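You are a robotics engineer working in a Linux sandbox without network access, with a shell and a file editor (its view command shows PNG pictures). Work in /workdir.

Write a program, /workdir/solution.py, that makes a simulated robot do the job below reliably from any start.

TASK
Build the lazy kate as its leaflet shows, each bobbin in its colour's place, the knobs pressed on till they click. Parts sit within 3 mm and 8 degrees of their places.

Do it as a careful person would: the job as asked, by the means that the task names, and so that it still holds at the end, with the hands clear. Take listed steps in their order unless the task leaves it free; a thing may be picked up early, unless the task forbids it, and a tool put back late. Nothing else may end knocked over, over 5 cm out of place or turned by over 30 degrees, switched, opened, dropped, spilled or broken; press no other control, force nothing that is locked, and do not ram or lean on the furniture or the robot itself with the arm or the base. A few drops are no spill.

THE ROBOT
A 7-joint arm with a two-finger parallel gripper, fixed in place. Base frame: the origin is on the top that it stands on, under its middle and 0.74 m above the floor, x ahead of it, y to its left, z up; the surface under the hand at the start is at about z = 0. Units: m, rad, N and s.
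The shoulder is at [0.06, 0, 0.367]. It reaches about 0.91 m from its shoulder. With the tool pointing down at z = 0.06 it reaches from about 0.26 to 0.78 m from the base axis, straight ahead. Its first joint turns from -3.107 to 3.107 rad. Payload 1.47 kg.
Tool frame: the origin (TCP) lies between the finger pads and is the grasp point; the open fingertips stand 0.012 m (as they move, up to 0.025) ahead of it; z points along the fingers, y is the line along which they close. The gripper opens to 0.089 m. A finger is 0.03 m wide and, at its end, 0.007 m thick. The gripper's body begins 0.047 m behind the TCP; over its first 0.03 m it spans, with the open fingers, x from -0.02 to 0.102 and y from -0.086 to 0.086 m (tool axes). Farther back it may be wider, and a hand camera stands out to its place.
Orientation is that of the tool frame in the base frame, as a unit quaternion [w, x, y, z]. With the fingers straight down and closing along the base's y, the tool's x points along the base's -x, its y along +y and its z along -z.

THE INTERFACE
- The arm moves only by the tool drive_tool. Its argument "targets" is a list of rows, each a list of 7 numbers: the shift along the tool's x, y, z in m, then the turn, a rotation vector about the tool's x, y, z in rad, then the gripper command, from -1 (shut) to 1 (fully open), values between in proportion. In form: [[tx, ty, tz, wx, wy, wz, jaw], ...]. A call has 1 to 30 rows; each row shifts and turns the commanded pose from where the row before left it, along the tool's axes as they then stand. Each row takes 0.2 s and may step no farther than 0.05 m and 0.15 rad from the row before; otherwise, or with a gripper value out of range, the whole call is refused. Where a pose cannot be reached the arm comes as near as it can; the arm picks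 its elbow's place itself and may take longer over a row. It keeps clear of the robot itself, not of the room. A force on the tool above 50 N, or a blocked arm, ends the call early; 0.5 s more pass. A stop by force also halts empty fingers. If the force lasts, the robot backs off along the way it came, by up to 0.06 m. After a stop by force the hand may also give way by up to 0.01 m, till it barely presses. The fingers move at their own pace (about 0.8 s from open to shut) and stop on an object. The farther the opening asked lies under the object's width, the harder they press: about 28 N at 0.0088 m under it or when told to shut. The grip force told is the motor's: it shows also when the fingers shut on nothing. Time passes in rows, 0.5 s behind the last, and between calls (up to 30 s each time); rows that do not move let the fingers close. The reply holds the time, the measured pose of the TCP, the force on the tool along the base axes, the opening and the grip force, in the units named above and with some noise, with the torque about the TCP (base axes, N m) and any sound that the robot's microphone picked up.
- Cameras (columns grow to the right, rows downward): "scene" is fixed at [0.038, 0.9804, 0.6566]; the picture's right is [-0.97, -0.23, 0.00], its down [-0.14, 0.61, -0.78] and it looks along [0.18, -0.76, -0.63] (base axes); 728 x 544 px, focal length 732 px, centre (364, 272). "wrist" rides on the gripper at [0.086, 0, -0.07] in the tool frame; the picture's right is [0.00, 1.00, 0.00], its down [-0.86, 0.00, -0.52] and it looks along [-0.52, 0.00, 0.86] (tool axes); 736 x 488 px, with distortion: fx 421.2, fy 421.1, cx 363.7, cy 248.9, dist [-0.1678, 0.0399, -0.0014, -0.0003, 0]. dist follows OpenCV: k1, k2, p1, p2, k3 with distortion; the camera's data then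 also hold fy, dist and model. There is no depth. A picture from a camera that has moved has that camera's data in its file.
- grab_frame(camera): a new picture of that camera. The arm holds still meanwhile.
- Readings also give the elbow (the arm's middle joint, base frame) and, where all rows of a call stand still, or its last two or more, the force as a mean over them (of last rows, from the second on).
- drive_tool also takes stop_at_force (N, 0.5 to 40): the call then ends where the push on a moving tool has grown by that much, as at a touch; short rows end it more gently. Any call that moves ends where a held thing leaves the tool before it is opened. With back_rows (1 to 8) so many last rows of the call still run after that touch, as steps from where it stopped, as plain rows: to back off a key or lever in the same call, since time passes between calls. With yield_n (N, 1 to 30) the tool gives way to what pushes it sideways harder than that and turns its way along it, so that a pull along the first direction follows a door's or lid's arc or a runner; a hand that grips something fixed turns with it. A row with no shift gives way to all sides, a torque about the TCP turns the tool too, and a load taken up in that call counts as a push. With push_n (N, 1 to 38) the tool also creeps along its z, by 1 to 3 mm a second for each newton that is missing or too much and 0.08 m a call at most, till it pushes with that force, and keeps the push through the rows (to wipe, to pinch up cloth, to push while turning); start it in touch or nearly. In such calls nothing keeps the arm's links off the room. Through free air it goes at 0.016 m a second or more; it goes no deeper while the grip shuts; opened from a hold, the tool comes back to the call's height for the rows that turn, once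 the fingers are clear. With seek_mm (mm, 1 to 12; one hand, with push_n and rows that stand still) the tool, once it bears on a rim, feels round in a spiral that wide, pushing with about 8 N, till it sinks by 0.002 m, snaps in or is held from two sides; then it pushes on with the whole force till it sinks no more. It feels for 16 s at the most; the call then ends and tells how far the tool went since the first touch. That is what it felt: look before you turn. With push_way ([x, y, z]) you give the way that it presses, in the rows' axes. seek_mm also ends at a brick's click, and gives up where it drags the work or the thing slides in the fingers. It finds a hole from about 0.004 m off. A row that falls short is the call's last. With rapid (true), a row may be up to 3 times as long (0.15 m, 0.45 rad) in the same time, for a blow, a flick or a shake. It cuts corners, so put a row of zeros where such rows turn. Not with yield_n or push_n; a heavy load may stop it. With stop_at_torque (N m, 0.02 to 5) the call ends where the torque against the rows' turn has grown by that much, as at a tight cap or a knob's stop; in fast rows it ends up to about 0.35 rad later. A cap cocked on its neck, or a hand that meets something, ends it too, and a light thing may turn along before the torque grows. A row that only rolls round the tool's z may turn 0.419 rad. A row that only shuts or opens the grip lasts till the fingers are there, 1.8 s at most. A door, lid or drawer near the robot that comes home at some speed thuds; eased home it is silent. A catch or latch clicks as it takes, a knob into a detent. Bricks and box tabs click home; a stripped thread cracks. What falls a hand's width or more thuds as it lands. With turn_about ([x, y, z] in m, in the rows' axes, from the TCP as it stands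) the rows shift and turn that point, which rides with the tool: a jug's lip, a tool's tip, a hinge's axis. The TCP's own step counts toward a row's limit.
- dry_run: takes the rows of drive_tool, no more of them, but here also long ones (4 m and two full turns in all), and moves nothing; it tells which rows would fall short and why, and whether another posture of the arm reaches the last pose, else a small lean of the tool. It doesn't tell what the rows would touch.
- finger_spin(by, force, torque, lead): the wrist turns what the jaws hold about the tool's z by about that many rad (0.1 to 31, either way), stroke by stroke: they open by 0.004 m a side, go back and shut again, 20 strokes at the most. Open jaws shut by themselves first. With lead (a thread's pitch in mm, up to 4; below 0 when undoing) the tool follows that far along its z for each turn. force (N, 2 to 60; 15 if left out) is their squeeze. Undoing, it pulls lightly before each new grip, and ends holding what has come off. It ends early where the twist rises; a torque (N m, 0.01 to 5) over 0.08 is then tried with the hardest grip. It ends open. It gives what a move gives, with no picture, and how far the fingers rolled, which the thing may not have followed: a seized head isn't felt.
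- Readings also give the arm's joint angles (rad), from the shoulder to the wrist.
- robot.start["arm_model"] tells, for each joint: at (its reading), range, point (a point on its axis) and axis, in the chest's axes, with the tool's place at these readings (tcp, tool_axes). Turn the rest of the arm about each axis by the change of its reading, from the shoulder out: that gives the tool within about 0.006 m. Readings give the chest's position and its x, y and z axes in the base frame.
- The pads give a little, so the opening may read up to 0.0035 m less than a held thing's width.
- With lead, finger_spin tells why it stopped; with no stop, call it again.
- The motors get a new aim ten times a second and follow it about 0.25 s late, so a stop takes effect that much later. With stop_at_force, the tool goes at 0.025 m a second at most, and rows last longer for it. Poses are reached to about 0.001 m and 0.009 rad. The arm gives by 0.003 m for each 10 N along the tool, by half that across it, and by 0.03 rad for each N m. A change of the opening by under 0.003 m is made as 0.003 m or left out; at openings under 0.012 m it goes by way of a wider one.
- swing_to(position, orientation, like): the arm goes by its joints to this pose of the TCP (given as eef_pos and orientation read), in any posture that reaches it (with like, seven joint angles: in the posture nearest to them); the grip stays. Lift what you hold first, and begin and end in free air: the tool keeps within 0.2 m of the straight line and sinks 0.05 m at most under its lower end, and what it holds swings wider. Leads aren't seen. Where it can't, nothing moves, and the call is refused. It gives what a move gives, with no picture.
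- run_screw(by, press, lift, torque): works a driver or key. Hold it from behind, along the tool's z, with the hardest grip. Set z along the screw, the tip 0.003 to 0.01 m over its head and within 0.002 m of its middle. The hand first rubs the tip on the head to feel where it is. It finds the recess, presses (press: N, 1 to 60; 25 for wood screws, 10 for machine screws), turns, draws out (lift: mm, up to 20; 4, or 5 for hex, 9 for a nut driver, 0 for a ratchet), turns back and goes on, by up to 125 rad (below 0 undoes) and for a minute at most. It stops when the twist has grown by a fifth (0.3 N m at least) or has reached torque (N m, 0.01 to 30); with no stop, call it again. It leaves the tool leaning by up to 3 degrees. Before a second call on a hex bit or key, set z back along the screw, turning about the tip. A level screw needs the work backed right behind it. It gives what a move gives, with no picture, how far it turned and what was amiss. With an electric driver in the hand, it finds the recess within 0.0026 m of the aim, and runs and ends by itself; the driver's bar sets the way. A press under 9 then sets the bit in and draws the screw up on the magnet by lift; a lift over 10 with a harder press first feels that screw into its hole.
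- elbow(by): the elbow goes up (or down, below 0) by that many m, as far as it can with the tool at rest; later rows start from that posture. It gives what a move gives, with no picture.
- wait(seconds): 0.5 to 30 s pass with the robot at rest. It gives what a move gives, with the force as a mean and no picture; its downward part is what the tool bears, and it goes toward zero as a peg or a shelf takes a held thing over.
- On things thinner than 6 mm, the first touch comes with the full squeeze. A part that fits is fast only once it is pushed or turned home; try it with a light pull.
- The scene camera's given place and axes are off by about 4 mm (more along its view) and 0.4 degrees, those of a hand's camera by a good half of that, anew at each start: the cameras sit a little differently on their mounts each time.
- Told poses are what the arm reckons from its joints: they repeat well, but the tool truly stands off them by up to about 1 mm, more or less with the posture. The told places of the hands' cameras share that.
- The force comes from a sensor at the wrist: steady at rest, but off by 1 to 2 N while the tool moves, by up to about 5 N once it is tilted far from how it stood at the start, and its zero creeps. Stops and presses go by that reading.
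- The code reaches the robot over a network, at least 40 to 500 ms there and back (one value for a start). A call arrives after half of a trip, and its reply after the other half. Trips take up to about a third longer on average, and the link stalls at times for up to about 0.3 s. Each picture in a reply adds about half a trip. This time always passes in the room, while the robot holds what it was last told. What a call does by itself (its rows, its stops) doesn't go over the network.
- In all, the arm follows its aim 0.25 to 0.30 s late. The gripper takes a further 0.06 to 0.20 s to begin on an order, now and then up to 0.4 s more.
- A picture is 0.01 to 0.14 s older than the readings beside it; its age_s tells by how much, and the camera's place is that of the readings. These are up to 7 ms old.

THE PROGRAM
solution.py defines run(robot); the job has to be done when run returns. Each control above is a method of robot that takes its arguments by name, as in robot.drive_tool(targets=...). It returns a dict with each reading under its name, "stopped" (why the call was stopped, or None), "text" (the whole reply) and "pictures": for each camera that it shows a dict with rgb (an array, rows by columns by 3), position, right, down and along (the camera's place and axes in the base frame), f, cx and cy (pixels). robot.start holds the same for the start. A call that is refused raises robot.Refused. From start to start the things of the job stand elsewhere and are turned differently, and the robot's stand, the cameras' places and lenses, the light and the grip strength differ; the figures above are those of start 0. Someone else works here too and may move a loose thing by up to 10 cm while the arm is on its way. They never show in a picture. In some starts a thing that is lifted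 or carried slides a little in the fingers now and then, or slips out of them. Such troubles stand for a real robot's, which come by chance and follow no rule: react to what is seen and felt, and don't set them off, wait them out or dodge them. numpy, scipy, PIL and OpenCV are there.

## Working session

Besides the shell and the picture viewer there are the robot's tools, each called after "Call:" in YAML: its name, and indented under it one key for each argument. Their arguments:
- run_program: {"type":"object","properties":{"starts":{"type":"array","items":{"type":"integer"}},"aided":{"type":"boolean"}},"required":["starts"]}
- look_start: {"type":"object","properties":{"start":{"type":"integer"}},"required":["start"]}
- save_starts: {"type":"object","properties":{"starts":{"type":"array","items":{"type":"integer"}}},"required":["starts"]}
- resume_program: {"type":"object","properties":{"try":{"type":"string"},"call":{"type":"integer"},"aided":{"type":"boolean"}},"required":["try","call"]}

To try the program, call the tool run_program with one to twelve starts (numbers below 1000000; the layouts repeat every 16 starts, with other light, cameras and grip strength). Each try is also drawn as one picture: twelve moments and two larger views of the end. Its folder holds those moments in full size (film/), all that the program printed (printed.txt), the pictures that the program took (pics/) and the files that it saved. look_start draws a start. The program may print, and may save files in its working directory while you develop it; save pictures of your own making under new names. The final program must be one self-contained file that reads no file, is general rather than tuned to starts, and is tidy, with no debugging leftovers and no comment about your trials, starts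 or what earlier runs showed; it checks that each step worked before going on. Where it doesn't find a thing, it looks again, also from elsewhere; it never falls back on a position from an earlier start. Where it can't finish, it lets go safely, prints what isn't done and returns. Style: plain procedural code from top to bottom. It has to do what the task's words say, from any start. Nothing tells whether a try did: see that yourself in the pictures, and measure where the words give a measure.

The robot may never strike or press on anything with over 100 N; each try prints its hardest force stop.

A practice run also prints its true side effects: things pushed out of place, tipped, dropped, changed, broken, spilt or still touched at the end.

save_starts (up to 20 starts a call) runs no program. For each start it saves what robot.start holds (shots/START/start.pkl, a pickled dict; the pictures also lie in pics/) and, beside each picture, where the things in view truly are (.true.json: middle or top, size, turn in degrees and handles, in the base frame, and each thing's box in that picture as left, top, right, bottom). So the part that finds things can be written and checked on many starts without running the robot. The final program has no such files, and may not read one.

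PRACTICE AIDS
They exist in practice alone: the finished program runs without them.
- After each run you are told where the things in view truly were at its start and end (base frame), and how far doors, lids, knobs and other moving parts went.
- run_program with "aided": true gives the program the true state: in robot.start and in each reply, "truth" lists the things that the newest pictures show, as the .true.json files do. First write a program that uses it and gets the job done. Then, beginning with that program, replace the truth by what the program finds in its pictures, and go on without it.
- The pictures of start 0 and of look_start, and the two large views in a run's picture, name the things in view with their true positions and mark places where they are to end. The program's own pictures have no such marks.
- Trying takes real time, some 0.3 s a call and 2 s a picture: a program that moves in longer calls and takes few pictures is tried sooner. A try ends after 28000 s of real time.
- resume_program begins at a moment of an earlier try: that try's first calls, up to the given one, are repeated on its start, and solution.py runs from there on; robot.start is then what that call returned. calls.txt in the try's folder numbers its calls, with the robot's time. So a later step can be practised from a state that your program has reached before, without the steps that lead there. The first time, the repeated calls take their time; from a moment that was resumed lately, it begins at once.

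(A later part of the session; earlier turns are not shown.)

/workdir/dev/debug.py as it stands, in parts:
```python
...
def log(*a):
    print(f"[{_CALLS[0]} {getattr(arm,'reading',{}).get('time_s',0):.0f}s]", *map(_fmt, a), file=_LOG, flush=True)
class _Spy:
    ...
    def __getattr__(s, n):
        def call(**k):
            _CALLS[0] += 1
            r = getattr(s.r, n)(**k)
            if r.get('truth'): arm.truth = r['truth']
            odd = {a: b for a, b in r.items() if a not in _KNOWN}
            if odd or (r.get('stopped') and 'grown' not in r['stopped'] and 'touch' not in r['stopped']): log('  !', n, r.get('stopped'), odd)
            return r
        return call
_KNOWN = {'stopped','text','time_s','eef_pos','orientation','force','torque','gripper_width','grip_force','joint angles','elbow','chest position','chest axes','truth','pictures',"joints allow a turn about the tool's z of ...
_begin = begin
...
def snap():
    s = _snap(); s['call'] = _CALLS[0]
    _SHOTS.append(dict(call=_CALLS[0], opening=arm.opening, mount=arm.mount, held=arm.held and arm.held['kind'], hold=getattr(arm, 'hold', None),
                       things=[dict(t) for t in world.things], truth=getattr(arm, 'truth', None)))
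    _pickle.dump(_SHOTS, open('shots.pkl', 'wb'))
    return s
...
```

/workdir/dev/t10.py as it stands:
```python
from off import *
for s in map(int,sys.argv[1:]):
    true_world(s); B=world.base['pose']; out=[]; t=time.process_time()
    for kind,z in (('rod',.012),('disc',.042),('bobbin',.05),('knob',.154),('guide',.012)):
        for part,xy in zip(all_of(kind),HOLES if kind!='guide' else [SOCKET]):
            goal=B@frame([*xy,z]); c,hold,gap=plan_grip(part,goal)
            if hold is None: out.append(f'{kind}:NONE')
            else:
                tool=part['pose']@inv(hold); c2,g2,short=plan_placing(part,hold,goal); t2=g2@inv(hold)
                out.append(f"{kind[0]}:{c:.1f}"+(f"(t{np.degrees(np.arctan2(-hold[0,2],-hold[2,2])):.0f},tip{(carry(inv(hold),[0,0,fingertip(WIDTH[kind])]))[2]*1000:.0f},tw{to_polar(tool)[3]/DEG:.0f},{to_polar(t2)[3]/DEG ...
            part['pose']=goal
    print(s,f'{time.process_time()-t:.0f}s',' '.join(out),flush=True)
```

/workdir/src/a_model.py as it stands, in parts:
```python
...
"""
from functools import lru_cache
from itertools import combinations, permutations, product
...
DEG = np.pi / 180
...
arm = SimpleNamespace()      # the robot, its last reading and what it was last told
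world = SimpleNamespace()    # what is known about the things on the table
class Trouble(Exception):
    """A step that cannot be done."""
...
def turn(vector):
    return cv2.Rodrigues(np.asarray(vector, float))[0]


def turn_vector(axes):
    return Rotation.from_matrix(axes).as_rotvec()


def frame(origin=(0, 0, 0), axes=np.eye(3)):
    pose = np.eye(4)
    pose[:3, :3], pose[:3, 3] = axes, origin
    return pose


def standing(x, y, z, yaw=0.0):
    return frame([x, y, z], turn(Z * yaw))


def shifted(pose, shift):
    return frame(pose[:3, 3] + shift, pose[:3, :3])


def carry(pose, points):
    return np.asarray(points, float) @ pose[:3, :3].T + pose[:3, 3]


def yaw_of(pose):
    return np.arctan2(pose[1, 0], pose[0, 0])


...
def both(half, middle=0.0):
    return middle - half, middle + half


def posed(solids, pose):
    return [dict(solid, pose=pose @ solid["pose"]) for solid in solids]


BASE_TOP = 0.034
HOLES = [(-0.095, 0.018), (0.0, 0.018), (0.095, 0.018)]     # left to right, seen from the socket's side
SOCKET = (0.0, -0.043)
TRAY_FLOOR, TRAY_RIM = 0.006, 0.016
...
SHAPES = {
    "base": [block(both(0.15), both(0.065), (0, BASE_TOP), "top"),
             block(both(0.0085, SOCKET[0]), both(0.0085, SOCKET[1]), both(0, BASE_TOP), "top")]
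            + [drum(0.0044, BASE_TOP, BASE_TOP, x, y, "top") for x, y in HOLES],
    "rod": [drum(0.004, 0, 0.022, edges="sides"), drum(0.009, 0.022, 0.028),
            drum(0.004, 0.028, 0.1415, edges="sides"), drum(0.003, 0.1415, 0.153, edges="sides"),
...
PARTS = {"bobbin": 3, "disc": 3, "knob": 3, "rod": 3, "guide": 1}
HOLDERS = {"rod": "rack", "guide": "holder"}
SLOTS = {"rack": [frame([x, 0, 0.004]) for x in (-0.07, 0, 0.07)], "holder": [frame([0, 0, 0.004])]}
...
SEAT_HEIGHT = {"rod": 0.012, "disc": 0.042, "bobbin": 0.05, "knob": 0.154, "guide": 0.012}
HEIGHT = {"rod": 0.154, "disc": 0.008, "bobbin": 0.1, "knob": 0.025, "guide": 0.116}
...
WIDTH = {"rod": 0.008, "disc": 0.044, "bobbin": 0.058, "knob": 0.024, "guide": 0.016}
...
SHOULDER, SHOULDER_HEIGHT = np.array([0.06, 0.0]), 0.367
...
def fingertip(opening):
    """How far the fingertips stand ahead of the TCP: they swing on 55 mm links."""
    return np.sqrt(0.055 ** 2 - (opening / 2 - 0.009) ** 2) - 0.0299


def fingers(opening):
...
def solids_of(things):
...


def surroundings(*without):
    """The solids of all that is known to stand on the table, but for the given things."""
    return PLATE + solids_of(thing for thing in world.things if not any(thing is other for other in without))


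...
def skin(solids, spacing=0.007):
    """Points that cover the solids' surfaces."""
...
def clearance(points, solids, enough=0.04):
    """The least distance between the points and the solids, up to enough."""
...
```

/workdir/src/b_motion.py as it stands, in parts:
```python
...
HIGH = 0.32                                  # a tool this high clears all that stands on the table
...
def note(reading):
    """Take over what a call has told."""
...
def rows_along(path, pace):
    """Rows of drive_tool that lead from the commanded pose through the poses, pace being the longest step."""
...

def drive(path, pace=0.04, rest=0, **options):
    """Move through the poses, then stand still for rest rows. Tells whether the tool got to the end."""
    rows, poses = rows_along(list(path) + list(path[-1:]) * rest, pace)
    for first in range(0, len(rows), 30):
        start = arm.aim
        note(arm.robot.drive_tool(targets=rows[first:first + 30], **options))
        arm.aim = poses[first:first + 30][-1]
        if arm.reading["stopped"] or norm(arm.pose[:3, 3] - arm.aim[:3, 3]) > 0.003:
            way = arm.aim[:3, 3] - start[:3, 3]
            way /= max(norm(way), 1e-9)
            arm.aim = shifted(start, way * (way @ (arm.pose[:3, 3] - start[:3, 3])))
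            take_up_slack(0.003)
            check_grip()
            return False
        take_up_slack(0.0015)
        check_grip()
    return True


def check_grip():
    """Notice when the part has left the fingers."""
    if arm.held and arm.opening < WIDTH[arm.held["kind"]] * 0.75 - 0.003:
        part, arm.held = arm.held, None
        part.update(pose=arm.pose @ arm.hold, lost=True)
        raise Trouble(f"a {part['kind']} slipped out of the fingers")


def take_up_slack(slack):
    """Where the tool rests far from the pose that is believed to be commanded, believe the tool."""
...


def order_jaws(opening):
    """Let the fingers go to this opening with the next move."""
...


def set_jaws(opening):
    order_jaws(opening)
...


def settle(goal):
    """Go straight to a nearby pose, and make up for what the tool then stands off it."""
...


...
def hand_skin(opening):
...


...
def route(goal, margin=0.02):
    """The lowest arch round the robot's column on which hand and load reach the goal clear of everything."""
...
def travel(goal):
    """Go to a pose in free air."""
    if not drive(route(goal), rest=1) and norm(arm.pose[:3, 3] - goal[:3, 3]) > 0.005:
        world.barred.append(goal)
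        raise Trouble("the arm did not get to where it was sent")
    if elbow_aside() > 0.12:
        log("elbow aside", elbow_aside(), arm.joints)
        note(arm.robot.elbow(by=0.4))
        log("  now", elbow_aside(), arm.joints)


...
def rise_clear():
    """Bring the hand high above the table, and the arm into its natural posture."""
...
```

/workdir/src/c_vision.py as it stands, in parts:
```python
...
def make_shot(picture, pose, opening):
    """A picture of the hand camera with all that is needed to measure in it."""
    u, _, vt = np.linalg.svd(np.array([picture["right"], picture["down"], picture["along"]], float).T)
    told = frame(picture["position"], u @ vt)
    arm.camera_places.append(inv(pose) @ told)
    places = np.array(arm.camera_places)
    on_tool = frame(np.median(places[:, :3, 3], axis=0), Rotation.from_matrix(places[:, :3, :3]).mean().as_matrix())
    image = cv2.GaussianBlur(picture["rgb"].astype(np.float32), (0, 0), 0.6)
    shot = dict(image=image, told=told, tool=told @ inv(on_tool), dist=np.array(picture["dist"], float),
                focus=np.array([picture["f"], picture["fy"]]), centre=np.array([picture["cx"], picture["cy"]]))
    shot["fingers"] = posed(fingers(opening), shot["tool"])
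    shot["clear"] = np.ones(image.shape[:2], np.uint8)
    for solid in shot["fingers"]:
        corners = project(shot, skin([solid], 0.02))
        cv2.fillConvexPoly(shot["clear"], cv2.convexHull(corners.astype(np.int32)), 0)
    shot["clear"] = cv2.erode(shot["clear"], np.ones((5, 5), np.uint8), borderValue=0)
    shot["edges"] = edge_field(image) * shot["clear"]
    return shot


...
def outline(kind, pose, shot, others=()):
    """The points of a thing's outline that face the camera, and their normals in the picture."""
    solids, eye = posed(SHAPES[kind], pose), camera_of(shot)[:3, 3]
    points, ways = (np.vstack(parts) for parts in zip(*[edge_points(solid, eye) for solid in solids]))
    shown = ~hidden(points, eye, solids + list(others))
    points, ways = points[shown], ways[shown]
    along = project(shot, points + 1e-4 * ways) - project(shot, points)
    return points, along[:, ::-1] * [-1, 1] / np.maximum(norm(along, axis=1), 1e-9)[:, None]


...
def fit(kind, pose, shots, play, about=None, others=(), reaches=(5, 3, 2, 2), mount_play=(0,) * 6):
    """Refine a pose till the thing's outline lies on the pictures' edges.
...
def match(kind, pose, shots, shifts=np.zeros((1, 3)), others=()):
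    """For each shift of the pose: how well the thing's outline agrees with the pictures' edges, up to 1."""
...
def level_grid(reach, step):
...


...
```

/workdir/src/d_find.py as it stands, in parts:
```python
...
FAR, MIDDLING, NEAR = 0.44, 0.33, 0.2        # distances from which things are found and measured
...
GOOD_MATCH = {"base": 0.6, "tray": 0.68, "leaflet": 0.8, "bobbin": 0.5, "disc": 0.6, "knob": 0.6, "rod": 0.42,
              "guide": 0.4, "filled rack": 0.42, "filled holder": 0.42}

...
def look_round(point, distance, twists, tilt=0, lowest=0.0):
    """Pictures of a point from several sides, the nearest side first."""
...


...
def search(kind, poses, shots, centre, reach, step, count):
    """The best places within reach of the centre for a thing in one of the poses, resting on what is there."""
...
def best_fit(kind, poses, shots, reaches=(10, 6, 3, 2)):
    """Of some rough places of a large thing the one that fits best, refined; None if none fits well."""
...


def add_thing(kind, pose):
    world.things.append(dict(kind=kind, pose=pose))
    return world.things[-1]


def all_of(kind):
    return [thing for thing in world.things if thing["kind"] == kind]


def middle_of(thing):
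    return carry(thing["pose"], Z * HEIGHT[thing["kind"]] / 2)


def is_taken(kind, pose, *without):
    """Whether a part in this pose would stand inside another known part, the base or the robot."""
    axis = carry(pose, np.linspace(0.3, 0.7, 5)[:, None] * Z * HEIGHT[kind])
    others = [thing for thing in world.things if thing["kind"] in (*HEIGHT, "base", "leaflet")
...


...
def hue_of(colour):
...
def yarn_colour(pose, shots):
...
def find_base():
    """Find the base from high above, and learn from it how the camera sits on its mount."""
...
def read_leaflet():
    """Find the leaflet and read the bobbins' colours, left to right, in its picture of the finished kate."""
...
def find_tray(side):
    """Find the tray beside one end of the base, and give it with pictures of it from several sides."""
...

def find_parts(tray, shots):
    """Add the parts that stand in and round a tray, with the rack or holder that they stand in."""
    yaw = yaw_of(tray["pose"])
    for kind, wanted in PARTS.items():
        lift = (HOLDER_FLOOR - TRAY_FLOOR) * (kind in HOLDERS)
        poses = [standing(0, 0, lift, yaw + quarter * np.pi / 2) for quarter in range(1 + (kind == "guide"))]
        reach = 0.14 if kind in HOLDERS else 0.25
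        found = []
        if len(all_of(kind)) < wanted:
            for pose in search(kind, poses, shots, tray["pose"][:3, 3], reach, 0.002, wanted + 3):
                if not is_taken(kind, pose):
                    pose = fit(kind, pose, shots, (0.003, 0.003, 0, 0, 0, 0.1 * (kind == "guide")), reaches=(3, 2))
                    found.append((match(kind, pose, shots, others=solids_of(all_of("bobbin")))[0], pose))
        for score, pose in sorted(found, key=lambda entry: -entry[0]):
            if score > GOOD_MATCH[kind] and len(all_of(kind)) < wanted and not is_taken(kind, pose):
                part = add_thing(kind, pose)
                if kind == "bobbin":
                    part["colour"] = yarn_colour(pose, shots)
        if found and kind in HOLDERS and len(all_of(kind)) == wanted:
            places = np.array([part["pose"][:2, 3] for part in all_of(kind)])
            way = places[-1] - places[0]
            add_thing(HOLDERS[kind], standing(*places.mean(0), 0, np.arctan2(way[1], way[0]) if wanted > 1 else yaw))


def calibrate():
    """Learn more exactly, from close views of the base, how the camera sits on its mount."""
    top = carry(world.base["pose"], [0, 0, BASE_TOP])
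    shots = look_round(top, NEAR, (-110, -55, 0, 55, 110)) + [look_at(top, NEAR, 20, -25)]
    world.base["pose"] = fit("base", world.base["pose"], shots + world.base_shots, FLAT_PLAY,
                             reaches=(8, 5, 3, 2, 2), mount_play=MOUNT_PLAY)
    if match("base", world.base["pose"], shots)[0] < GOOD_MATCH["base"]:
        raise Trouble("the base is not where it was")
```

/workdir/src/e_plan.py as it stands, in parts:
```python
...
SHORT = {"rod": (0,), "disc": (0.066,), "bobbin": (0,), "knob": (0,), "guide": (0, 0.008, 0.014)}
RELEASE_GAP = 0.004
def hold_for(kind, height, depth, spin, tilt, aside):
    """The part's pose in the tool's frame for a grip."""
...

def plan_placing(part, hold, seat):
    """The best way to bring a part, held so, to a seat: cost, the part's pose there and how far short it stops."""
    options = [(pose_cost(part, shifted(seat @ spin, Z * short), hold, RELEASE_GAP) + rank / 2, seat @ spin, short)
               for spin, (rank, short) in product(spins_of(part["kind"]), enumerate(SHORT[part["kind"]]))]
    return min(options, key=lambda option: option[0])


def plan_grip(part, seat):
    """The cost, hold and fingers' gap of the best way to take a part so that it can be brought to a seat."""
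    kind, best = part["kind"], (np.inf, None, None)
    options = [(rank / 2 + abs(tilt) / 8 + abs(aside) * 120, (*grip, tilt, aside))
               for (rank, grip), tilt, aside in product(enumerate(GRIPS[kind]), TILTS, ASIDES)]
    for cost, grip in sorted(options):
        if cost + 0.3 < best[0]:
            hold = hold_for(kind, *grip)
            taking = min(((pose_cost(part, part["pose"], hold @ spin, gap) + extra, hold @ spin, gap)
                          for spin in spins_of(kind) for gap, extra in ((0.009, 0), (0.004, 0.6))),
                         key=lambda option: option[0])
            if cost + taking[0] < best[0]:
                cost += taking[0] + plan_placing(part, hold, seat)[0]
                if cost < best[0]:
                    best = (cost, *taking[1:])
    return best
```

```bash
cd /workdir && cp -r src /tmp/src_v1 && python3 - <<'E'
def sub(path, old, new, count=1):
    s=open(path).read()
    assert old in s, (path, old)
    open(path,'w').write(s.replace(old,new,count))
def between(path, a, b, new):
    s=open(path).read(); i=s.index(a); j=s.index(b,i) if b else len(s)
    open(path,'w').write(s[:i]+new+s[j:])
between('src/b_motion.py','def drive(path','def check_grip','''def drive(path, pace=0.04, rest=0, touch=None):
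    """Move through the poses and stand still for rest rows. Tells whether it got there without a touch of that force."""
    rows, poses = rows_along(list(path) + list(path[-1:]) * rest, pace)
    for first in range(0, len(rows), 30):
        start, options = arm.aim, dict(stop_at_force=touch) if touch else {}
        note(arm.robot.drive_tool(targets=rows[first:first + 30], **options))
        arm.aim = poses[first:first + 30][-1]
        stopped, short = arm.reading["stopped"], norm(arm.pose[:3, 3] - arm.aim[:3, 3]) > 0.004
        if stopped or short:
            way = arm.aim[:3, 3] - start[:3, 3]
            way /= max(norm(way), 1e-9)
            arm.aim = shifted(start, way * (way @ (arm.pose[:3, 3] - start[:3, 3])))
        take_up_slack(0.003 if stopped else 0.0015)
        check_grip()
        if stopped and touch:
            return False
        if stopped or short:
            world.barred.append(path[-1])
            raise Trouble("the arm did not get to where it was sent")
    return True


''')
sub('src/b_motion.py','''    if not drive(route(goal), rest=1) and norm(arm.pose[:3, 3] - goal[:3, 3]) > 0.005:
        world.barred.append(goal)
        raise Trouble("the arm did not get to where it was sent")
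''','''    drive(route(goal), rest=1)
''')
sub('src/b_motion.py','''        part.update(pose=arm.pose @ arm.hold, lost=True)
''','''        part["pose"] = arm.pose @ arm.hold
        forget(part)
''')
sub('src/b_motion.py','''    drive(route(goal), rest=1)
    if arm.pose[2, 3] > HIGH:''','''    with suppress(Trouble):
        drive(route(goal), rest=1)
    if arm.pose[2, 3] > HIGH:''')
sub('src/a_model.py','from functools import','from contextlib import suppress\nfrom functools import')
sub('src/a_model.py','''def surroundings(*without):''','''def add_thing(kind, pose):
    world.things.append(dict(kind=kind, pose=pose))
    return world.things[-1]


def all_of(kind):
    return [thing for thing in world.things if thing["kind"] == kind]


def forget(thing):
    """Strike out a thing that is not where it was believed to be, keeping the place to search from."""
    world.things = [other for other in world.things if other is not thing]
    world.last_seen[thing["kind"]] = thing["pose"][:3, 3] * [1, 1, 0]


def surroundings(*without):''')
between('src/d_find.py','def add_thing','def middle_of','')
sub('src/d_find.py','"filled rack": 0.42, "filled holder": 0.42','"filled rack": 0.36, "filled holder": 0.36')
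between('src/d_find.py','def find_parts','def calibrate','''def find_holders(tray, shots):
    """Add the rack with the rods or the holder with the guide, if it stands in this tray."""
    poses = [standing(0, 0, 0, yaw_of(tray["pose"]) + yaw) for yaw in (0, np.pi / 2)]
    for kind, holder in HOLDERS.items():
        if not all_of(kind):
            whole = "filled " + holder
            pose = best_fit(whole, search(whole, poses, shots, tray["pose"][:3, 3], 0.13, 0.002, 3), shots, (3, 2))
            if pose is not None:
                add_thing(holder, pose)
                for slot in SLOTS[holder]:
                    add_thing(kind, pose @ slot)


def add_parts(kind, poses, shots, centre, reach):
    """Add the parts of a kind that are still wanted and that the pictures show in one of the poses."""
    found = []
    for pose in search(kind, poses, shots, centre, reach, 0.002, 8) if len(all_of(kind)) < PARTS[kind] else ():
        if not is_taken(kind, pose):
            pose = fit(kind, pose, shots, (0.003, 0.003, 0, 0, 0, 0.1 * (kind == "guide")), reaches=(3, 2))
            found.append((match(kind, pose, shots, others=solids_of(all_of("bobbin")))[0], pose))
    log("candidates", kind, [f"{score:.2f}" for score, _ in found])
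    for score, pose in sorted(found, key=lambda entry: -entry[0]):
        if score > GOOD_MATCH[kind] and len(all_of(kind)) < PARTS[kind] and not is_taken(kind, pose):
            colour = yarn_colour(pose, shots) if kind == "bobbin" else 0
            if colour is not None:
                add_thing(kind, pose)["colour"] = colour


def hunt(kind):
    """Look for the missing parts of a kind: where one was last seen, by the trays and the base, then all over."""
    places = [(world.last_seen[kind], 0.14, MIDDLING)] if kind in world.last_seen else []
    places += [(place, 0.28, FAR) for place, _, _ in places]
    places += [(thing["pose"][:3, 3], 0.28, FAR) for thing in all_of("tray") + all_of("base")]
    for centre, reach, distance in places:
        if len(all_of(kind)) < PARTS[kind]:
            shots = look_round(centre, distance, (-60, 10, 80), 0, 0.22)
            add_parts(kind, [np.eye(4)], shots, centre, reach)
    if len(all_of(kind)) < PARTS[kind]:
        raise Trouble(f"a {kind} was not found")


''')
sub('src/c_vision.py','''    shot["fingers"] = posed(fingers(opening), shot["tool"])
    shot["clear"] = np.ones(image.shape[:2], np.uint8)
    for solid in shot["fingers"]:''','''    shot["load"] = solids_of([dict(arm.held, pose=shot["tool"] @ arm.hold)]) if arm.held else []
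    shot["clear"] = np.ones(image.shape[:2], np.uint8)
    for solid in posed(fingers(opening), shot["tool"]):''')
sub('src/c_vision.py','solids + list(others))','solids + list(others) + shot["load"])')
E
cat > src/f_handle.py <<'E'


# ---------------------------------------------------------------- measuring parts

def blocking(thing):
    """The solids that may hide a thing."""
    return solids_of(other for other in world.things if other is not thing and other is not arm.held
                     and norm(other["pose"][:3, 3] - thing["pose"][:3, 3]) < 0.25)


def locate(thing, shots, shifts, play):
    """A thing's pose, measured anew near where it is believed to be; None if it is not there."""
    kind, others = thing["kind"], blocking(thing)
    pose = shifted(thing["pose"], shifts[match(kind, thing["pose"], shots, shifts, others).argmax()])
    pose = fit(kind, pose, shots, play, others=others)
    score = match(kind, pose, shots, others=others)[0]
    log("locate", kind, score, (pose - thing["pose"])[:3, 3] * 1000)
    return pose if score > GOOD_MATCH[kind] else None


def measure_hold(shots):
    """Measure how the part sits in the fingers, between whose pads it can slide and swivel."""
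    kind = arm.held["kind"]
    views = [dict(shot, told=inv(shot["tool"]) @ shot["told"], load=[]) for shot in shots]
    pads, slides = frame([0, 0, fingertip(WIDTH[kind]) - 0.012]), level_grid(0.012, 0.001)[:, [0, 2, 1]]
    best = (-1, None)
    for angle in range(-20, 21, 2):
        hold = pads @ frame(axes=turn(Y * angle * DEG)) @ inv(pads) @ arm.hold
        scores = match(kind, hold, views, slides) - 5 * norm(slides, axis=1) - abs(angle) / 400
        if scores.max() > best[0]:
            best = scores.max(), shifted(hold, slides[scores.argmax()])
    hold = fit(kind, best[1], views, (0.001, 0.0004, 0.0005, 0.004, 0.008, 0), pads, reaches=(6, 4, 2, 2))
    log("hold", kind, match(kind, hold, views)[0], "old", match(kind, arm.hold, views)[0], (hold - arm.hold)[:3, 3] * 1000,
        turn_vector(hold[:3, :3] @ arm.hold[:3, :3].T) / DEG)
    arm.hold = hold


def follow_base(shots):
    """Measure the base anew, with all that is built on it."""
    pose = locate(world.base, shots, level_grid(0.004, 0.001), (0.002, 0.002, 0, 0, 0, 0.01))
    if pose is None:
        raise Trouble("the base is not where it was")
    change = pose @ inv(world.base["pose"])
    for thing in [world.base, *world.built.values()]:
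        thing["pose"] = change @ thing["pose"]


# ---------------------------------------------------------------- handling

def hover_over(tool, part):
    """The tool pose raised till the fingertips are clear above the part."""
    top = skin(solids_of([part]))[:, 2].max()
    return shifted(tool, Z * (top + 0.022 - carry(tool, hand_skin(WIDTH[part["kind"]]))[:, 2].min()))


def lower(depth, pace, touch):
    """Go straight down by the depth. Tells whether that went without a touch."""
    return drive([shifted(arm.aim, -Z * depth)], pace, touch=touch)


def take(part, hold, gap):
    """Pick a part up with the given hold, after a last look at it."""
    kind = part["kind"]
    order_jaws(WIDTH[kind] + 2 * gap)
    travel(hover_over(part["pose"] @ inv(hold), part))
    pose = locate(part, [snap()], level_grid(0.012, 0.001), (0.003, 0.003, 0, 0, 0, 0.01 * (kind == "guide")))
    if pose is None:
        forget(part)
        raise Trouble(f"a {kind} is not where it was")
    part["pose"], tool = pose, pose @ inv(hold)
    drive([hover_over(tool, part)])
    if not drive([tool], 0.005, touch=6) and norm(arm.pose[:3, 3] - tool[:3, 3]) > 0.002:
        world.barred.append(tool)
        raise Trouble(f"the hand met something on its way to a {kind}")
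    settle(tool)
    arm.hold = inv(arm.pose) @ pose
    arm.hold[:3, 3] -= Y * carry(arm.hold, inv(hold)[2, 3] * Z)[1]
    set_jaws(0)
    if abs(arm.opening - WIDTH[kind]) > 0.006:
        set_jaws(WIDTH[kind] + 2 * gap)
        forget(part)
        raise Trouble(f"the fingers missed a {kind}")
    arm.held = part
    drive([shifted(arm.aim, Z * 0.035)], 0.01)


def let_go(pose):
    """Open the fingers a little, leaving the part in this pose, and lift them clear of it."""
    part, arm.held = arm.held, None
    top = dict(part, pose=arm.pose @ arm.hold)
    part["pose"] = pose
    set_jaws(WIDTH[part["kind"]] + 2 * RELEASE_GAP)
    drive([hover_over(arm.aim, top)], 0.015)


def set_down(spot):
    """Stand or lay the held part on a free spot."""
    cost, pose, _ = plan_placing(arm.held, arm.hold, spot, (0,))
    travel(shifted(pose, Z * 0.03) @ inv(arm.hold))
    lower(0.015, 0.005, 4) and lower(0.025, 0.002, 2)
    let_go(pose)


def next_probe(misses):
    """The most promising offset from where the mate seems to be, given the offsets that missed it."""
    offsets = level_grid(0.006, 0.00025)
    belief = (1 + (norm(offsets, axis=1) / 0.0011) ** 2) ** -2
    for miss in misses:
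        belief *= 1 - 0.9 * np.exp(-(norm(offsets - miss, axis=1) / 0.0008) ** 4)
    return offsets[cv2.GaussianBlur(belief.reshape(2 * [int(len(belief) ** 0.5)]), (0, 0), 1.5).argmax()]


def feel_in(entry):
    """Lower the held part's foot a little way through the entry pose, trying round about where it meets the rim."""
    misses = []
    for _ in range(12):
        tool = shifted(entry, next_probe(misses)) @ inv(arm.hold)
        settle(shifted(tool, Z * 0.004))
        through = lower(0.011, 0.002, 3)
        offset = (arm.pose @ arm.hold)[:3, 3] - entry[:3, 3]
        log("probe", through, offset * 1000)
        if through or offset[2] < -0.004:
            return
        misses.append(offset * [1, 1, 0])
        drive([shifted(arm.aim, Z * 0.003)])
    raise Trouble(f"a {arm.held['kind']} did not go in")


def aim_at(step):
    """Bring the held part over its place and measure both. Gives its seat, its entry and how far short it stops."""
    part, (kind, place) = arm.held, step
    cost, pose, short = plan_placing(part, arm.hold, seat_of(step), SHORT[kind])
    spin = inv(seat_of(step)) @ pose
    rise = (BASE_TOP if kind in HOLDERS else SEAT_HEIGHT["rod"] + HEIGHT["rod"]) - SEAT_HEIGHT[kind]
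    tool, shots = shifted(pose, Z * (rise + 0.025)) @ inv(arm.hold), []
    for side in (-1, 1):
        travel(shifted(tool, (tool[:3, :3] @ [-0.025, side * 0.05, 0]) * [1, 1, 0]))
        shots.append(snap())
    measure_hold(shots)
    follow_base(shots)
    seat = seat_of(step) @ spin
    entry = shifted(seat, Z * rise)
    if kind not in HOLDERS:
        rod = locate(world.built["rod", place], shots, np.zeros((1, 3)), (0.0005, 0.0005, 0.0005, 0.02, 0.02, 0))
        if rod is not None:
            log("  rod top", (carry(rod, Z * HEIGHT["rod"]) - entry[:3, 3]) * 1000)
            entry[:2, 3] = carry(rod, Z * HEIGHT["rod"])[:2]
    return seat, entry, short


def put(step):
    """Put the held part in its place."""
    seat, entry, short = aim_at(step)
    travel(shifted(entry, Z * 0.022) @ inv(arm.hold))
    feel_in(entry)
    free = lower((arm.pose @ arm.hold)[2, 3] - seat[2, 3] - (short or -0.004), 0.004, 7)
    log("down", free, ((arm.pose @ arm.hold)[:3, 3] - seat[:3, 3]) * 1000)
    let_go(seat)
    if step[0] not in HOLDERS:
        drive([hover_over(arm.aim, world.built["rod", step[1]])], 0.015) if step[0] == "disc" else None


def push_down(part, forces):
    """Press on a part's top with the shut fingers, harder each time, till it clicks."""
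    hold = hold_for(part["kind"], HEIGHT[part["kind"]] + 0.012, 0, 0, 0, 0)
    cost, pose, _ = plan_placing(part, hold, part["pose"], (0,))
    set_jaws(0)
    travel(shifted(pose @ inv(hold), Z * 0.012))
    touched = not lower(0.03, 0.003, 3)
    log("touch", touched, (carry(arm.pose, Z * fingertip(0)) - part["pose"][:3, 3]) * 1000)
    for force in forces:
        if touched and not arm.clicked:
            lower(0.028, 0.001, force)
            log("pressed", force, arm.clicked, (carry(arm.pose, Z * fingertip(0)) - part["pose"][:3, 3]) * 1000, arm.force)
    drive([shifted(arm.aim, Z * 0.03)], 0.01)
E
cat > src/g_job.py <<'E'


# ---------------------------------------------------------------- the job

STEPS = [(kind, place) for kind in ("rod", "disc", "bobbin", "knob") for place in range(3)] + [("guide", 0)]


def begin(robot):
    arm.robot, arm.held, arm.jaw, arm.clicked = robot, None, 1.0, False
    arm.mount, arm.camera_places = np.zeros(6), []
    world.things, world.barred, world.built, world.last_seen = [], [], {}, {}
    note(robot.start)
    arm.aim = arm.pose


def survey():
    drive([shifted(arm.pose, Z * max(0.43 - arm.pose[2, 3], 0))])
    find_base()
    world.colours = read_leaflet()
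    for side in (-1, 1):
        tray, shots = find_tray(side)
        find_holders(tray, shots)
        for kind in ("bobbin", "disc", "knob"):
            add_parts(kind, [np.eye(4)], shots, tray["pose"][:3, 3], 0.25)
    calibrate()


def seat_of(step):
    kind, place = step
    return world.base["pose"] @ frame([*(SOCKET if kind == "guide" else HOLES[place]), SEAT_HEIGHT[kind]])


def loose(kind):
    return [part for part in all_of(kind) if not any(part is other for other in world.built.values())]


def choose(step):
    """The part for a step: of the bobbins the one of the place's colour, of the others the one most in the open."""
    kind, place = step
    hunt(kind)
    if kind == "bobbin":
        hues = [hue_of(colour) for colour in world.colours[place:]]
        return min(permutations(loose(kind)),
                   key=lambda order: sum(norm(hue_of(part["colour"]) - hue) for part, hue in zip(order, hues)))[0]
    return min(loose(kind), key=lambda part: plan_grip(part, seat_of(step))[0])


def stage(part, seat):
    """Move a part that cannot go to its seat in one grip to a spot in a tray from where it can."""
    spots = [tray["pose"] @ standing(x, y, TRAY_FLOOR, yaw * DEG) for tray in all_of("tray")
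             for x, y, yaw in product((0, -0.06, 0.06), (0, -0.07, 0.07), range(0, 180, 45))]
    for spot in sorted(spots, key=lambda spot: abs(norm(spot[:2, 3] - SHOULDER) - 0.42)):
        if clearance(skin(posed(SHAPES[part["kind"]], spot)), surroundings(part)) > 0.03:
            cost, hold, gap = plan_grip(part, spot, (0,))
            former, part["pose"] = part["pose"], spot
            onward = plan_grip(part, seat)[0] if cost < np.inf else np.inf
            part["pose"] = former
            if onward < np.inf:
                take(part, hold, gap)
                return set_down(spot)
    raise Trouble(f"no grip on a {part['kind']} was found")


def do_step(step):
    kind = step[0]
    if not arm.held:
        part = choose(step)
        cost, hold, gap = plan_grip(part, seat_of(step))
        log("plan", cost)
        if hold is None:
            stage(part, seat_of(step))
            cost, hold, gap = plan_grip(part, seat_of(step))
        take(part, hold, gap)
    part, arm.clicked = arm.held, False
    put(step)
    world.built[step] = part
    locate(part, [snap()], np.outer(np.arange(-3, 16), Z) / 1000, (0.0005, 0.0005, 0.003, 0, 0, 0))
    if kind == "knob":
        push_down(part, (20, 30, 40))


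def run(robot):
    begin(robot)
    survey()
    for step in STEPS:
        for _ in range(4):
            log("STEP", step)
            try:
                do_step(step)
                break
            except Trouble as trouble:
                print(step, trouble)
                log("TROUBLE", trouble)
                drive([shifted(arm.aim, Z * 0.05)], 0.01)
                rise_clear()
        else:
            return
    rise_clear()
    look_round(carry(world.base["pose"], Z * 0.08), MIDDLING, (-50, 50), -15, 0.25)
E
python3 - <<'E'
def sub(path, old, new, count=1):
    s=open(path).read()
    assert old in s, (path, old)
    open(path,'w').write(s.replace(old,new,count))
p='/workdir/src/e_plan.py'
sub(p,'def plan_placing(part, hold, seat):','def plan_placing(part, hold, seat, shorts):')
sub(p,'enumerate(SHORT[part["kind"]]))]','enumerate(shorts))]')
sub(p,'def plan_grip(part, seat):','def plan_grip(part, seat, shorts=None):')
sub(p,'plan_placing(part, hold, seat)[0]','plan_placing(part, hold, seat, shorts or SHORT[kind])[0]')
sub('/workdir/dev/t10.py','plan_placing(part,hold,goal)','plan_placing(part,hold,goal,SHORT[kind])')
p='/workdir/dev/debug.py'
sub(p,'''            odd = {a: b for a, b in r.items() if a not in _KNOWN}
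            if odd or (r.get('stopped') and 'grown' not in r['stopped'] and 'touch' not in r['stopped']): log('  !', n, r.get('stopped'), odd)
''','''            odd = {a: b for a, b in r.items() if a not in _KNOWN and 'as much as was asked' not in str(b)}
            if odd: log('  !', n, odd)
''')
sub(p,"_KNOWN = {'stopped',","_KNOWN = {'stopped','taken','stops so far',")
sub(p,"things=[dict(t) for t in world.things],","things=[dict(t) for t in world.things], pose=arm.pose,")
E
python3 dev/build.py debug && python3 -m pyflakes solution.py 2>&1 | head
```

```text
python3.13: No module named pyflakes
```

Call:
run_program:
  starts: [0,7,13,5]
  aided: true

```text
start 0: the program crashed; ended at 746 s after 332 calls; force stops 0; side effects: none; picture: runs/011_start0/film.png
truly, at the start (base frame, m): kate base middle [0.273, 0.214, 0.017], turned -99.0 degrees; bobbin rod middle [0.383, -0.024, 0.087], turned -90.0 degrees; leather brake disc middle [0.286, -0.032, 0.01], turned 82.0 degrees; plying bobbin middle [0.374, 0.497, 0.056], turned 43.0 degrees; bobbin rod middle [0.383, -0.094, 0.087], turned -90.0 degrees; leather brake disc middle [0.223, -0.093, 0.01], turned -88.0 degrees; plying bobbin middle [0.192, 0.581, 0.056], turned -93.0 degrees; bobbin rod middle [0.383, -0.164, 0.087], turned -90.0 degrees; leather brake disc middle [0.303, -0.166, 0.01], turned -90.0 degrees; plying bobbin middle [0.188, 0.484, 0.056], turned -68.0 degrees; yarn guide middle [0.337, 0.609, 0.068], turned -78.0 degrees; rod knob middle [0.228, -0.029, 0.019], turned -90.0 degrees; rod knob middle [0.224, -0.155, 0.019], turned 70.0 degrees; rod knob middle [0.16, -0.213, 0.013], turned -91.0 degrees; lazy kate tray middle [0.276, 0.533, 0.015], turned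 -78.0 degrees; lazy kate leaflet middle [0.554, 0.222, 0.133], turned -91.0 degrees
truly, at the end (base frame, m): kate base middle [0.273, 0.214, 0.017], turned -99.0 degrees; leather brake disc middle [0.29, 0.211, 0.046], turned 152.0 degrees; plying bobbin middle [0.304, 0.305, 0.1], turned 36.0 degrees; leather brake disc middle [0.276, 0.117, 0.046], turned -36.0 degrees; plying bobbin middle [0.29, 0.212, 0.1], turned -131.0 degrees; bobbin rod middle [0.29, 0.211, 0.089], turned -23.0 degrees; plying bobbin middle [0.275, 0.117, 0.1], turned -121.0 degrees; yarn guide middle [0.337, 0.609, 0.068], turned -78.0 degrees; rod knob middle [0.276, 0.117, 0.167], turned -39.0 degrees; rod knob middle [0.305, 0.305, 0.167], turned 168.0 degrees; rod knob middle [0.29, 0.211, 0.167], turned 95.0 degrees; lazy kate tray middle [0.276, 0.533, 0.015], turned -78.0 degrees; lazy kate leaflet middle [0.554, 0.222, 0.133], turned -91.0 degrees
('guide', 0) the arm did not get to where it was sent
Traceback (most recent call last):
  File "solution.py", line 1183, in run
    do_step(step)
    ~~~~~~~^^^^^^
  File "solution.py", line 1167, in do_step
    take(part, hold, gap)
    ~~~~^^^^^^^^^^^^^^^^^
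  File "solution.py", line 984, in take
    travel(hover_over(part["pose"] @ inv(hold), part))
    ~~~~~~^^^^^^^^^^^^^^^^^^^^^^^^^^^^^^^^^^^^^^^^^^^^
  File "solution.py", line 446, in travel
    drive(route(goal), rest=1)
    ~~~~~^^^^^^^^^^^^^^^^^^^^^
  File "solution.py", line 361, in drive
    raise Trouble("the arm did not get to where it was sent")
<run_path>.Trouble: the arm did not get to where it was sent

During handling of the above exception, another exception occurred:

Traceback (most recent call last):
  File "solution.py", line 1188, in run
    drive([shifted(arm.aim, Z * 0.05)], 0.01)
    ~~~~~^^^^^^^^^^^^^^^^^^^^^^^^^^^^^^^^^^^^
  File "solution.py", line 361, in drive
    raise Trouble("the arm did not get to where it was sent")
<run_path>.Trouble: the arm did not get to where it was sent

start 7: the program ran to its end; ended at 922 s after 472 calls; force stops 0; side effects: none; picture: runs/011_start7/film.png
truly, at the start (base frame, m): kate base middle [0.225, 0.109, 0.017], turned -94.0 degrees; bobbin rod middle [0.322, -0.155, 0.087], turned -93.0 degrees; leather brake disc middle [0.242, -0.148, 0.01], turned -93.0 degrees; plying bobbin middle [0.285, 0.403, 0.056], turned 93.0 degrees; bobbin rod middle [0.317, -0.224, 0.087], turned -93.0 degrees; leather brake disc middle [0.238, -0.22, 0.01], turned -93.0 degrees; plying bobbin middle [0.265, 0.486, 0.056], turned -43.0 degrees; bobbin rod middle [0.313, -0.294, 0.087], turned -93.0 degrees; leather brake disc middle [0.233, -0.292, 0.01], turned -93.0 degrees; plying bobbin middle [0.18, 0.363, 0.056], turned -90.0 degrees; yarn guide middle [0.326, 0.475, 0.068], turned -90.0 degrees; rod knob middle [0.167, -0.218, 0.019], turned -75.0 degrees; rod knob middle [0.394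, -0.236, 0.013], turned 112.0 degrees; rod knob middle [0.145, -0.263, 0.019], turned -130.0 degrees; lazy kate tray middle [0.25, 0.413, 0.015], turned -90.0 degrees
truly, at the end (base frame, m): kate base middle [0.225, 0.109, 0.017], turned -94.0 degrees; plying bobbin middle [0.257, 0.208, 0.096], turned 89.0 degrees; plying bobbin middle [0.243, 0.108, 0.1], turned -48.0 degrees; bobbin rod middle [0.212, 0.132, 0.041], turned -28.0 degrees; plying bobbin middle [0.236, 0.013, 0.1], turned -154.0 degrees; yarn guide middle [0.182, 0.112, 0.072], turned -94.0 degrees; rod knob middle [0.254, 0.207, 0.161], turned 46.0 degrees; rod knob middle [0.243, 0.108, 0.167], turned 137.0 degrees; rod knob middle [0.236, 0.013, 0.167], turned -102.0 degrees; lazy kate leaflet middle [0.498, 0.118, 0.133], turned -89.0 degrees; lazy kate tray middle [0.25, 0.414, 0.015], turned -90.0 degrees
('disc', 2) a disc is not where it was
('knob', 1) a knob did not go in
('knob', 2) a knob did not go in

start 13: the program crashed; ended at 605 s after 289 calls; force stops 0; side effects: kate knob1 is still touched; picture: runs/011_start13/film.png
truly, at the start (base frame, m): kate base middle [0.479, 0.079, 0.017], turned -138.0 degrees; bobbin rod middle [0.381, -0.131, 0.087], turned -136.0 degrees; leather brake disc middle [0.353, -0.087, 0.01], turned -124.0 degrees; plying bobbin middle [0.698, 0.191, 0.056], turned -67.0 degrees; bobbin rod middle [0.33, -0.18, 0.087], turned -136.0 degrees; leather brake disc middle [0.287, -0.149, 0.01], turned 128.0 degrees; plying bobbin middle [0.723, 0.359, 0.056], turned -135.0 degrees; bobbin rod middle [0.28, -0.229, 0.087], turned -136.0 degrees; leather brake disc middle [0.223, -0.173, 0.01], turned -136.0 degrees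; plying bobbin middle [0.66, 0.302, 0.056], turned -101.0 degrees; yarn guide middle [0.812, 0.279, 0.068], turned -135.0 degrees; rod knob middle [0.161, -0.138, 0.019], turned -175.0 degrees; rod knob middle [0.236, -0.065, 0.019], turned 55.0 degrees; rod knob middle [0.197, -0.093, 0.019], turned -166.0 degrees; lazy kate tray middle [0.716, 0.288, 0.015], turned -135.0 degrees
truly, at the end (base frame, m): kate base middle [0.479, 0.079, 0.017], turned -138.0 degrees; bobbin rod middle [0.42, 0.002, 0.089], turned -123.0 degrees; leather brake disc middle [0.42, 0.003, 0.046], turned -141.0 degrees; plying bobbin middle [0.561, 0.129, 0.1], turned -55.0 degrees; bobbin rod middle [0.561, 0.13, 0.089], turned -92.0 degrees; leather brake disc middle [0.562, 0.13, 0.046], turned 178.0 degrees; plying bobbin middle [0.491, 0.066, 0.1], turned -153.0 degrees; bobbin rod middle [0.491, 0.066, 0.089], turned -78.0 degrees; leather brake disc middle [0.491, 0.065, 0.046], turned 2.0 degrees; plying bobbin middle [0.42, 0.003, 0.1], turned -134.0 degrees; yarn guide middle [0.812, 0.279, 0.068], turned -135.0 degrees; rod knob middle [0.161, -0.138, 0.019], turned -175.0 degrees; rod knob middle [0.562, 0.13, 0.214], turned 68.0 degrees; rod knob middle [0.197, -0.093, 0.019], turned -166.0 degrees; lazy kate leaflet middle [0.696, -0.085, 0.133], turned -134.0 degrees; lazy kate tray middle [0.716, 0.288, 0.015], turned -135.0 degrees
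('bobbin', 0) the arm did not get to where it was sent
('knob', 0) the arm did not get to where it was sent
Traceback (most recent call last):
  File "solution.py", line 1183, in run
    do_step(step)
    ~~~~~~~^^^^^^
  File "solution.py", line 1169, in do_step
    put(step)
    ~~~^^^^^^
  File "solution.py", line 1075, in put
    free = lower((arm.pose @ arm.hold)[2, 3] - seat[2, 3] - (short or -0.004), 0.004, 7)
  File "solution.py", line 977, in lower
    return drive([shifted(arm.aim, -Z * depth)], pace, touch=touch)
  File "solution.py", line 361, in drive
    raise Trouble("the arm did not get to where it was sent")
<run_path>.Trouble: the arm did not get to where it was sent

During handling of the above exception, another exception occurred:

Traceback (most recent call last):
  File "solution.py", line 1188, in run
    drive([shifted(arm.aim, Z * 0.05)], 0.01)
    ~~~~~^^^^^^^^^^^^^^^^^^^^^^^^^^^^^^^^^^^^
  File "solution.py", line 361, in drive
    raise Trouble("the arm did not get to where it was sent")
<run_path>.Trouble: the arm did not get to where it was sent

start 5: the program crashed; ended at 114 s after 33 calls; force stops 0; side effects: none; picture: runs/011_start5/film.png
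truly, at the start (base frame, m): kate base middle [0.289, 0.021, 0.017], turned -87.0 degrees; bobbin rod middle [0.382, -0.22, 0.087], turned -90.0 degrees; leather brake disc middle [0.302, -0.218, 0.01], turned -90.0 degrees; plying bobbin middle [0.383, 0.253, 0.056], turned -86.0 degrees; bobbin rod middle [0.382, -0.29, 0.087], turned -90.0 degrees; leather brake disc middle [0.302, -0.29, 0.01], turned -90.0 degrees; plying bobbin middle [0.261, 0.389, 0.056], turned -177.0 degrees; bobbin rod middle [0.382, -0.36, 0.087], turned -90.0 degrees; leather brake disc middle [0.302, -0.362, 0.01], turned -90.0 degrees; plying bobbin middle [0.243, 0.229, 0.056], turned 9.0 degrees; yarn guide middle [0.377, 0.372, 0.068], turned -90.0 degrees; rod knob middle [0.227, -0.225, 0.019], turned -90.0 degrees; rod knob middle [0.209, -0.31, 0.019], turned -119.0 degrees; rod knob middle [0.242, -0.386, 0.019], turned -113.0 degrees; lazy kate tray middle [0.302, 0.31, 0.015], turned -90.0 degrees; lazy kate leaflet middle [0.553, 0.052, 0.133], turned -90.0 degrees
truly, at the end (base frame, m): kate base middle [0.289, 0.021, 0.017], turned -87.0 degrees; bobbin rod middle [0.382, -0.22, 0.087], turned -90.0 degrees; leather brake disc middle [0.302, -0.218, 0.01], turned -90.0 degrees; plying bobbin middle [0.383, 0.253, 0.056], turned -86.0 degrees; bobbin rod middle [0.382, -0.29, 0.087], turned -90.0 degrees; leather brake disc middle [0.302, -0.29, 0.01], turned -90.0 degrees; plying bobbin middle [0.261, 0.389, 0.056], turned -177.0 degrees; bobbin rod middle [0.382, -0.36, 0.087], turned -90.0 degrees; leather brake disc middle [0.302, -0.362, 0.01], turned -90.0 degrees; plying bobbin middle [0.243, 0.229, 0.056], turned 9.0 degrees; yarn guide middle [0.377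, 0.372, 0.068], turned -90.0 degrees; rod knob middle [0.227, -0.225, 0.019], turned -90.0 degrees; rod knob middle [0.209, -0.31, 0.019], turned -119.0 degrees; rod knob middle [0.242, -0.386, 0.019], turned -113.0 degrees; lazy kate tray middle [0.302, -0.29, 0.016], turned -90.0 degrees
Traceback (most recent call last):
  File "solution.py", line 1178, in run
    survey()
    ~~~~~~^^
  File "solution.py", line 1229, in survey
    _survey(); log('mount', arm.mount * 1000)
    ~~~~~~~^^
  File "solution.py", line 1115, in survey
    tray, shots = find_tray(side)
                  ~~~~~~~~~^^^^^^
  File "solution.py", line 793, in find_tray
    shots += look_round(carry(world.base["pose"], [side * x, y, 0]), FAR, (-40, 40), -20, HIGH)
             ~~~~~~~~~~^^^^^^^^^^^^^^^^^^^^^^^^^^^^^^^^^^^^^^^^^^^^^^^^^^^^^^^^^^^^^^^^^^^^^^^^
  File "solution.py", line 676, in look_round
    return [look_at(point, distance, twist, tilt, lowest) for twist in twists]
            ~~~~~~~^^^^^^^^^^^^^^^^^^^^^^^^^^^^^^^^^^^^^^
  File "solution.py", line 668, in look_at
    travel(pose)
    ~~~~~~^^^^^^
  File "solution.py", line 446, in travel
    drive(route(goal), rest=1)
    ~~~~~^^^^^^^^^^^^^^^^^^^^^
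  File "solution.py", line 361, in drive
    raise Trouble("the arm did not get to where it was sent")
<run_path>.Trouble: the arm did not get to where it was sent
```

```bash
cd /workdir && for s in 0 13 5; do echo "== $s"; grep -n -B1 -A0 '  !\|TROUBLE\|elbow aside\|  now' runs/011_start$s/log.txt | grep -v "snap'\|^--" | cut -d- -f2- | sed 's/out of reach, approached as far as the arm can/OOR/' | cut -c1-210 | head -40; done
```

```text
== 0
0.19, -0.88, -0.46, 2.45, -0.53, 1.12, 0.44]
2:[9 16s]   ! elbow {'OOR': 'row 1'}
0.46, -0.8, -0.29, 2.47, -0.32, 1.03, 0.26]
0.74, 0.56, 2.46, 0.22, 1.27, 1.05]
5:[12 30s]   ! elbow {'OOR': 'row 1'}
0.65, 0.34, 2.47, 0.04, 1.24, 1.23]
1.28, -0.46, 3.06, 0.09, 0.71, -0.79]
8:[19 46s]   ! elbow {'OOR': 'row 1'}
0.1, -1.17, -0.01, 3.01, 0.77, 0.9, -1.26]
[163 389s] plan 1.93
0.48, -1.9, 2.94, -1.21, 0.56, 0.8]
85:[165 397s]   ! elbow {'OOR': 'row 1'}
0.11, -2.27, 3.03, -0.48, 0.24, 0.31]
[166 399s] locate disc 0.94 [-0.58, 0.44, 0.0]
0.73, -0.68, 2.85, -0.46, 1.13, 0.31]
89:[176 416s]   ! elbow {'OOR': 'row 1'}
0.6, -0.21, 2.87, -0.14, 1.04, 0.04]
[272 612s] touch True [0.02, -0.26, 26.04]
[277 632s] locate knob 0.83 [-0.38, 0.75, 0.0]
0.34, 0.88, 1.73, 2.38, 2.18, -1.18, -1.8]
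146:[286 654s]   ! elbow {'OOR': 'row 1'}
0.25, 0.23, 1.31, 2.28, 2.85, -0.83, -2.52]
[300 679s] touch True [-0.33, 1.15, 26.24]
[304 692s] locate knob 0.91 [-0.13, 0.37, 0.0]
0.59, 0.55, 1.56, 2.39, 2.63, -1.08, -2.41]
162:[312 706s]   ! elbow {'OOR': 'row 1'}
0.49, 0.29, 1.33, 2.36, 2.87, -0.99, -2.72]
0.87, 0.57, 1.52, 2.36, 2.53, -1.13, -2.68]
165:[315 710s]   ! elbow {'OOR': 'row 1'}
0.78, 0.36, 1.32, 2.33, 2.72, -1.03, -2.92]
[324 724s] locate knob 0.82 [-0.19, 0.19, 0.69]
1.11, 0.52, 1.92, 2.51, 2.52, -0.92, -2.51]
175:[327 728s]   ! elbow {'OOR': 'row 1'}
1.4, 0.24, 2.05, 2.46, 2.85, -0.81, -2.91]
[328 733s] touch True [0.14, 0.66, 26.34]
[330 737s] plan 1.66
182:[331 737s]   ! drive_tool {'OOR': 'row 21 (row 21: the arm is stretched; short by 0.017 m and 0.017 rad)'}
183:[331 744s] TROUBLE the arm did not get to where it was sent
184:[332 744s]   ! drive_tool {'OOR': 'row 3 (row 3: joint 6 at its end (1 is at the shoulder); short by 0.01 m and 0.0 rad)'}
== 13
0.2, -0.88, -0.46, 2.45, -0.53, 1.11, 0.44]
2:[9 14s]   ! elbow {'OOR': 'row 1'}
0.45, -0.81, -0.3, 2.47, -0.34, 1.03, 0.27]
2.0, -0.85, 2.11, 1.48, 0.92, 0.92, -0.5]
5:[26 63s]   ! elbow {'OOR': 'row 1'}
2.34, -0.62, 2.66, 1.53, 0.41, 0.73, -0.24]
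[29 68s] candidates knob [0.35 0.37 0.29 0.29 0.25]
1.17, -1.52, 0.58, 2.88, 0.49, 1.41, 0.31]
11:[32 99s]   ! elbow {'OOR': 'row 1'}
1.17, -1.52, 0.58, 2.88, 0.49, 1.41, 0.31]
1.28, -1.0, 0.86, 2.73, 0.73, 1.29, -1.67]
14:[37 111s]   ! elbow {'OOR': 'row 1'}
1.24, -0.96, 0.83, 2.73, 0.7, 1.26, -1.64]
1.66, -1.0, 1.0, 2.63, 0.82, 1.32, -0.71]
17:[40 118s]   ! elbow {'OOR': 'row 1'}
0.77, -0.53, 0.25, 2.69, 0.16, 0.97, -0.13]
[43 125s] candidates knob [0.87 0.86 0.80 0.30]
1.04, 0.56, 1.21, 2.35, -0.82, 0.75, 0.59]
23:[49 149s]   ! elbow {'OOR': 'row 1'}
0.58, 0.26, 0.74, 2.4, -0.33, 0.57, 0.24]
[58 169s] locate rod 0.76 [-0.15, 0.14, 0.0]
1.07, 2.07, 0.66, 0.88, -0.32]
49:[66 186s]   ! elbow {'OOR': 'row 1'}
0.68, 2.1, 0.34, 0.77, -0.1]
[77 201s] plan 0.00
0.53, -0.95, 2.71, -0.58, 0.84, 0.44]
59:[79 209s]   ! elbow {'OOR': 'row 1'}
0.59, -0.33, -0.22, 2.74, -0.11, 0.73, 0.08]
[212 445s] probe True [0.61, -1.0, -6.63]
118:[213 452s] TROUBLE the arm did not get to where it was sent
[287 602s] probe True [0.06, -0.17, -7.01]
155:[288 604s] TROUBLE the arm did not get to where it was sent
== 5
0.19, -0.88, -0.46, 2.45, -0.52, 1.12, 0.43]
2:[9 18s]   ! elbow {'OOR': 'row 1'}
0.45, -0.8, -0.3, 2.47, -0.33, 1.04, 0.26]
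0.97, -0.37, 2.62, -0.15, 1.38, -1.06]
5:[16 39s]   ! elbow {'OOR': 'row 1'}
0.9, -0.18, 2.62, 0.03, 1.36, -1.26]
0.18, -1.38, -0.39, 3.09, 0.2, 0.85, -0.89]
8:[19 46s]   ! elbow {'OOR': 'row 1'}
0.31, -1.34, -0.24, 3.07, 0.44, 0.9, -1.05]
0.71, 0.83, 2.52, 0.37, 0.88, 0.48]
11:[24 61s]   ! elbow {'OOR': 'row 1'}
0.5, 0.35, 2.53, -0.11, 0.84, 0.85]
```

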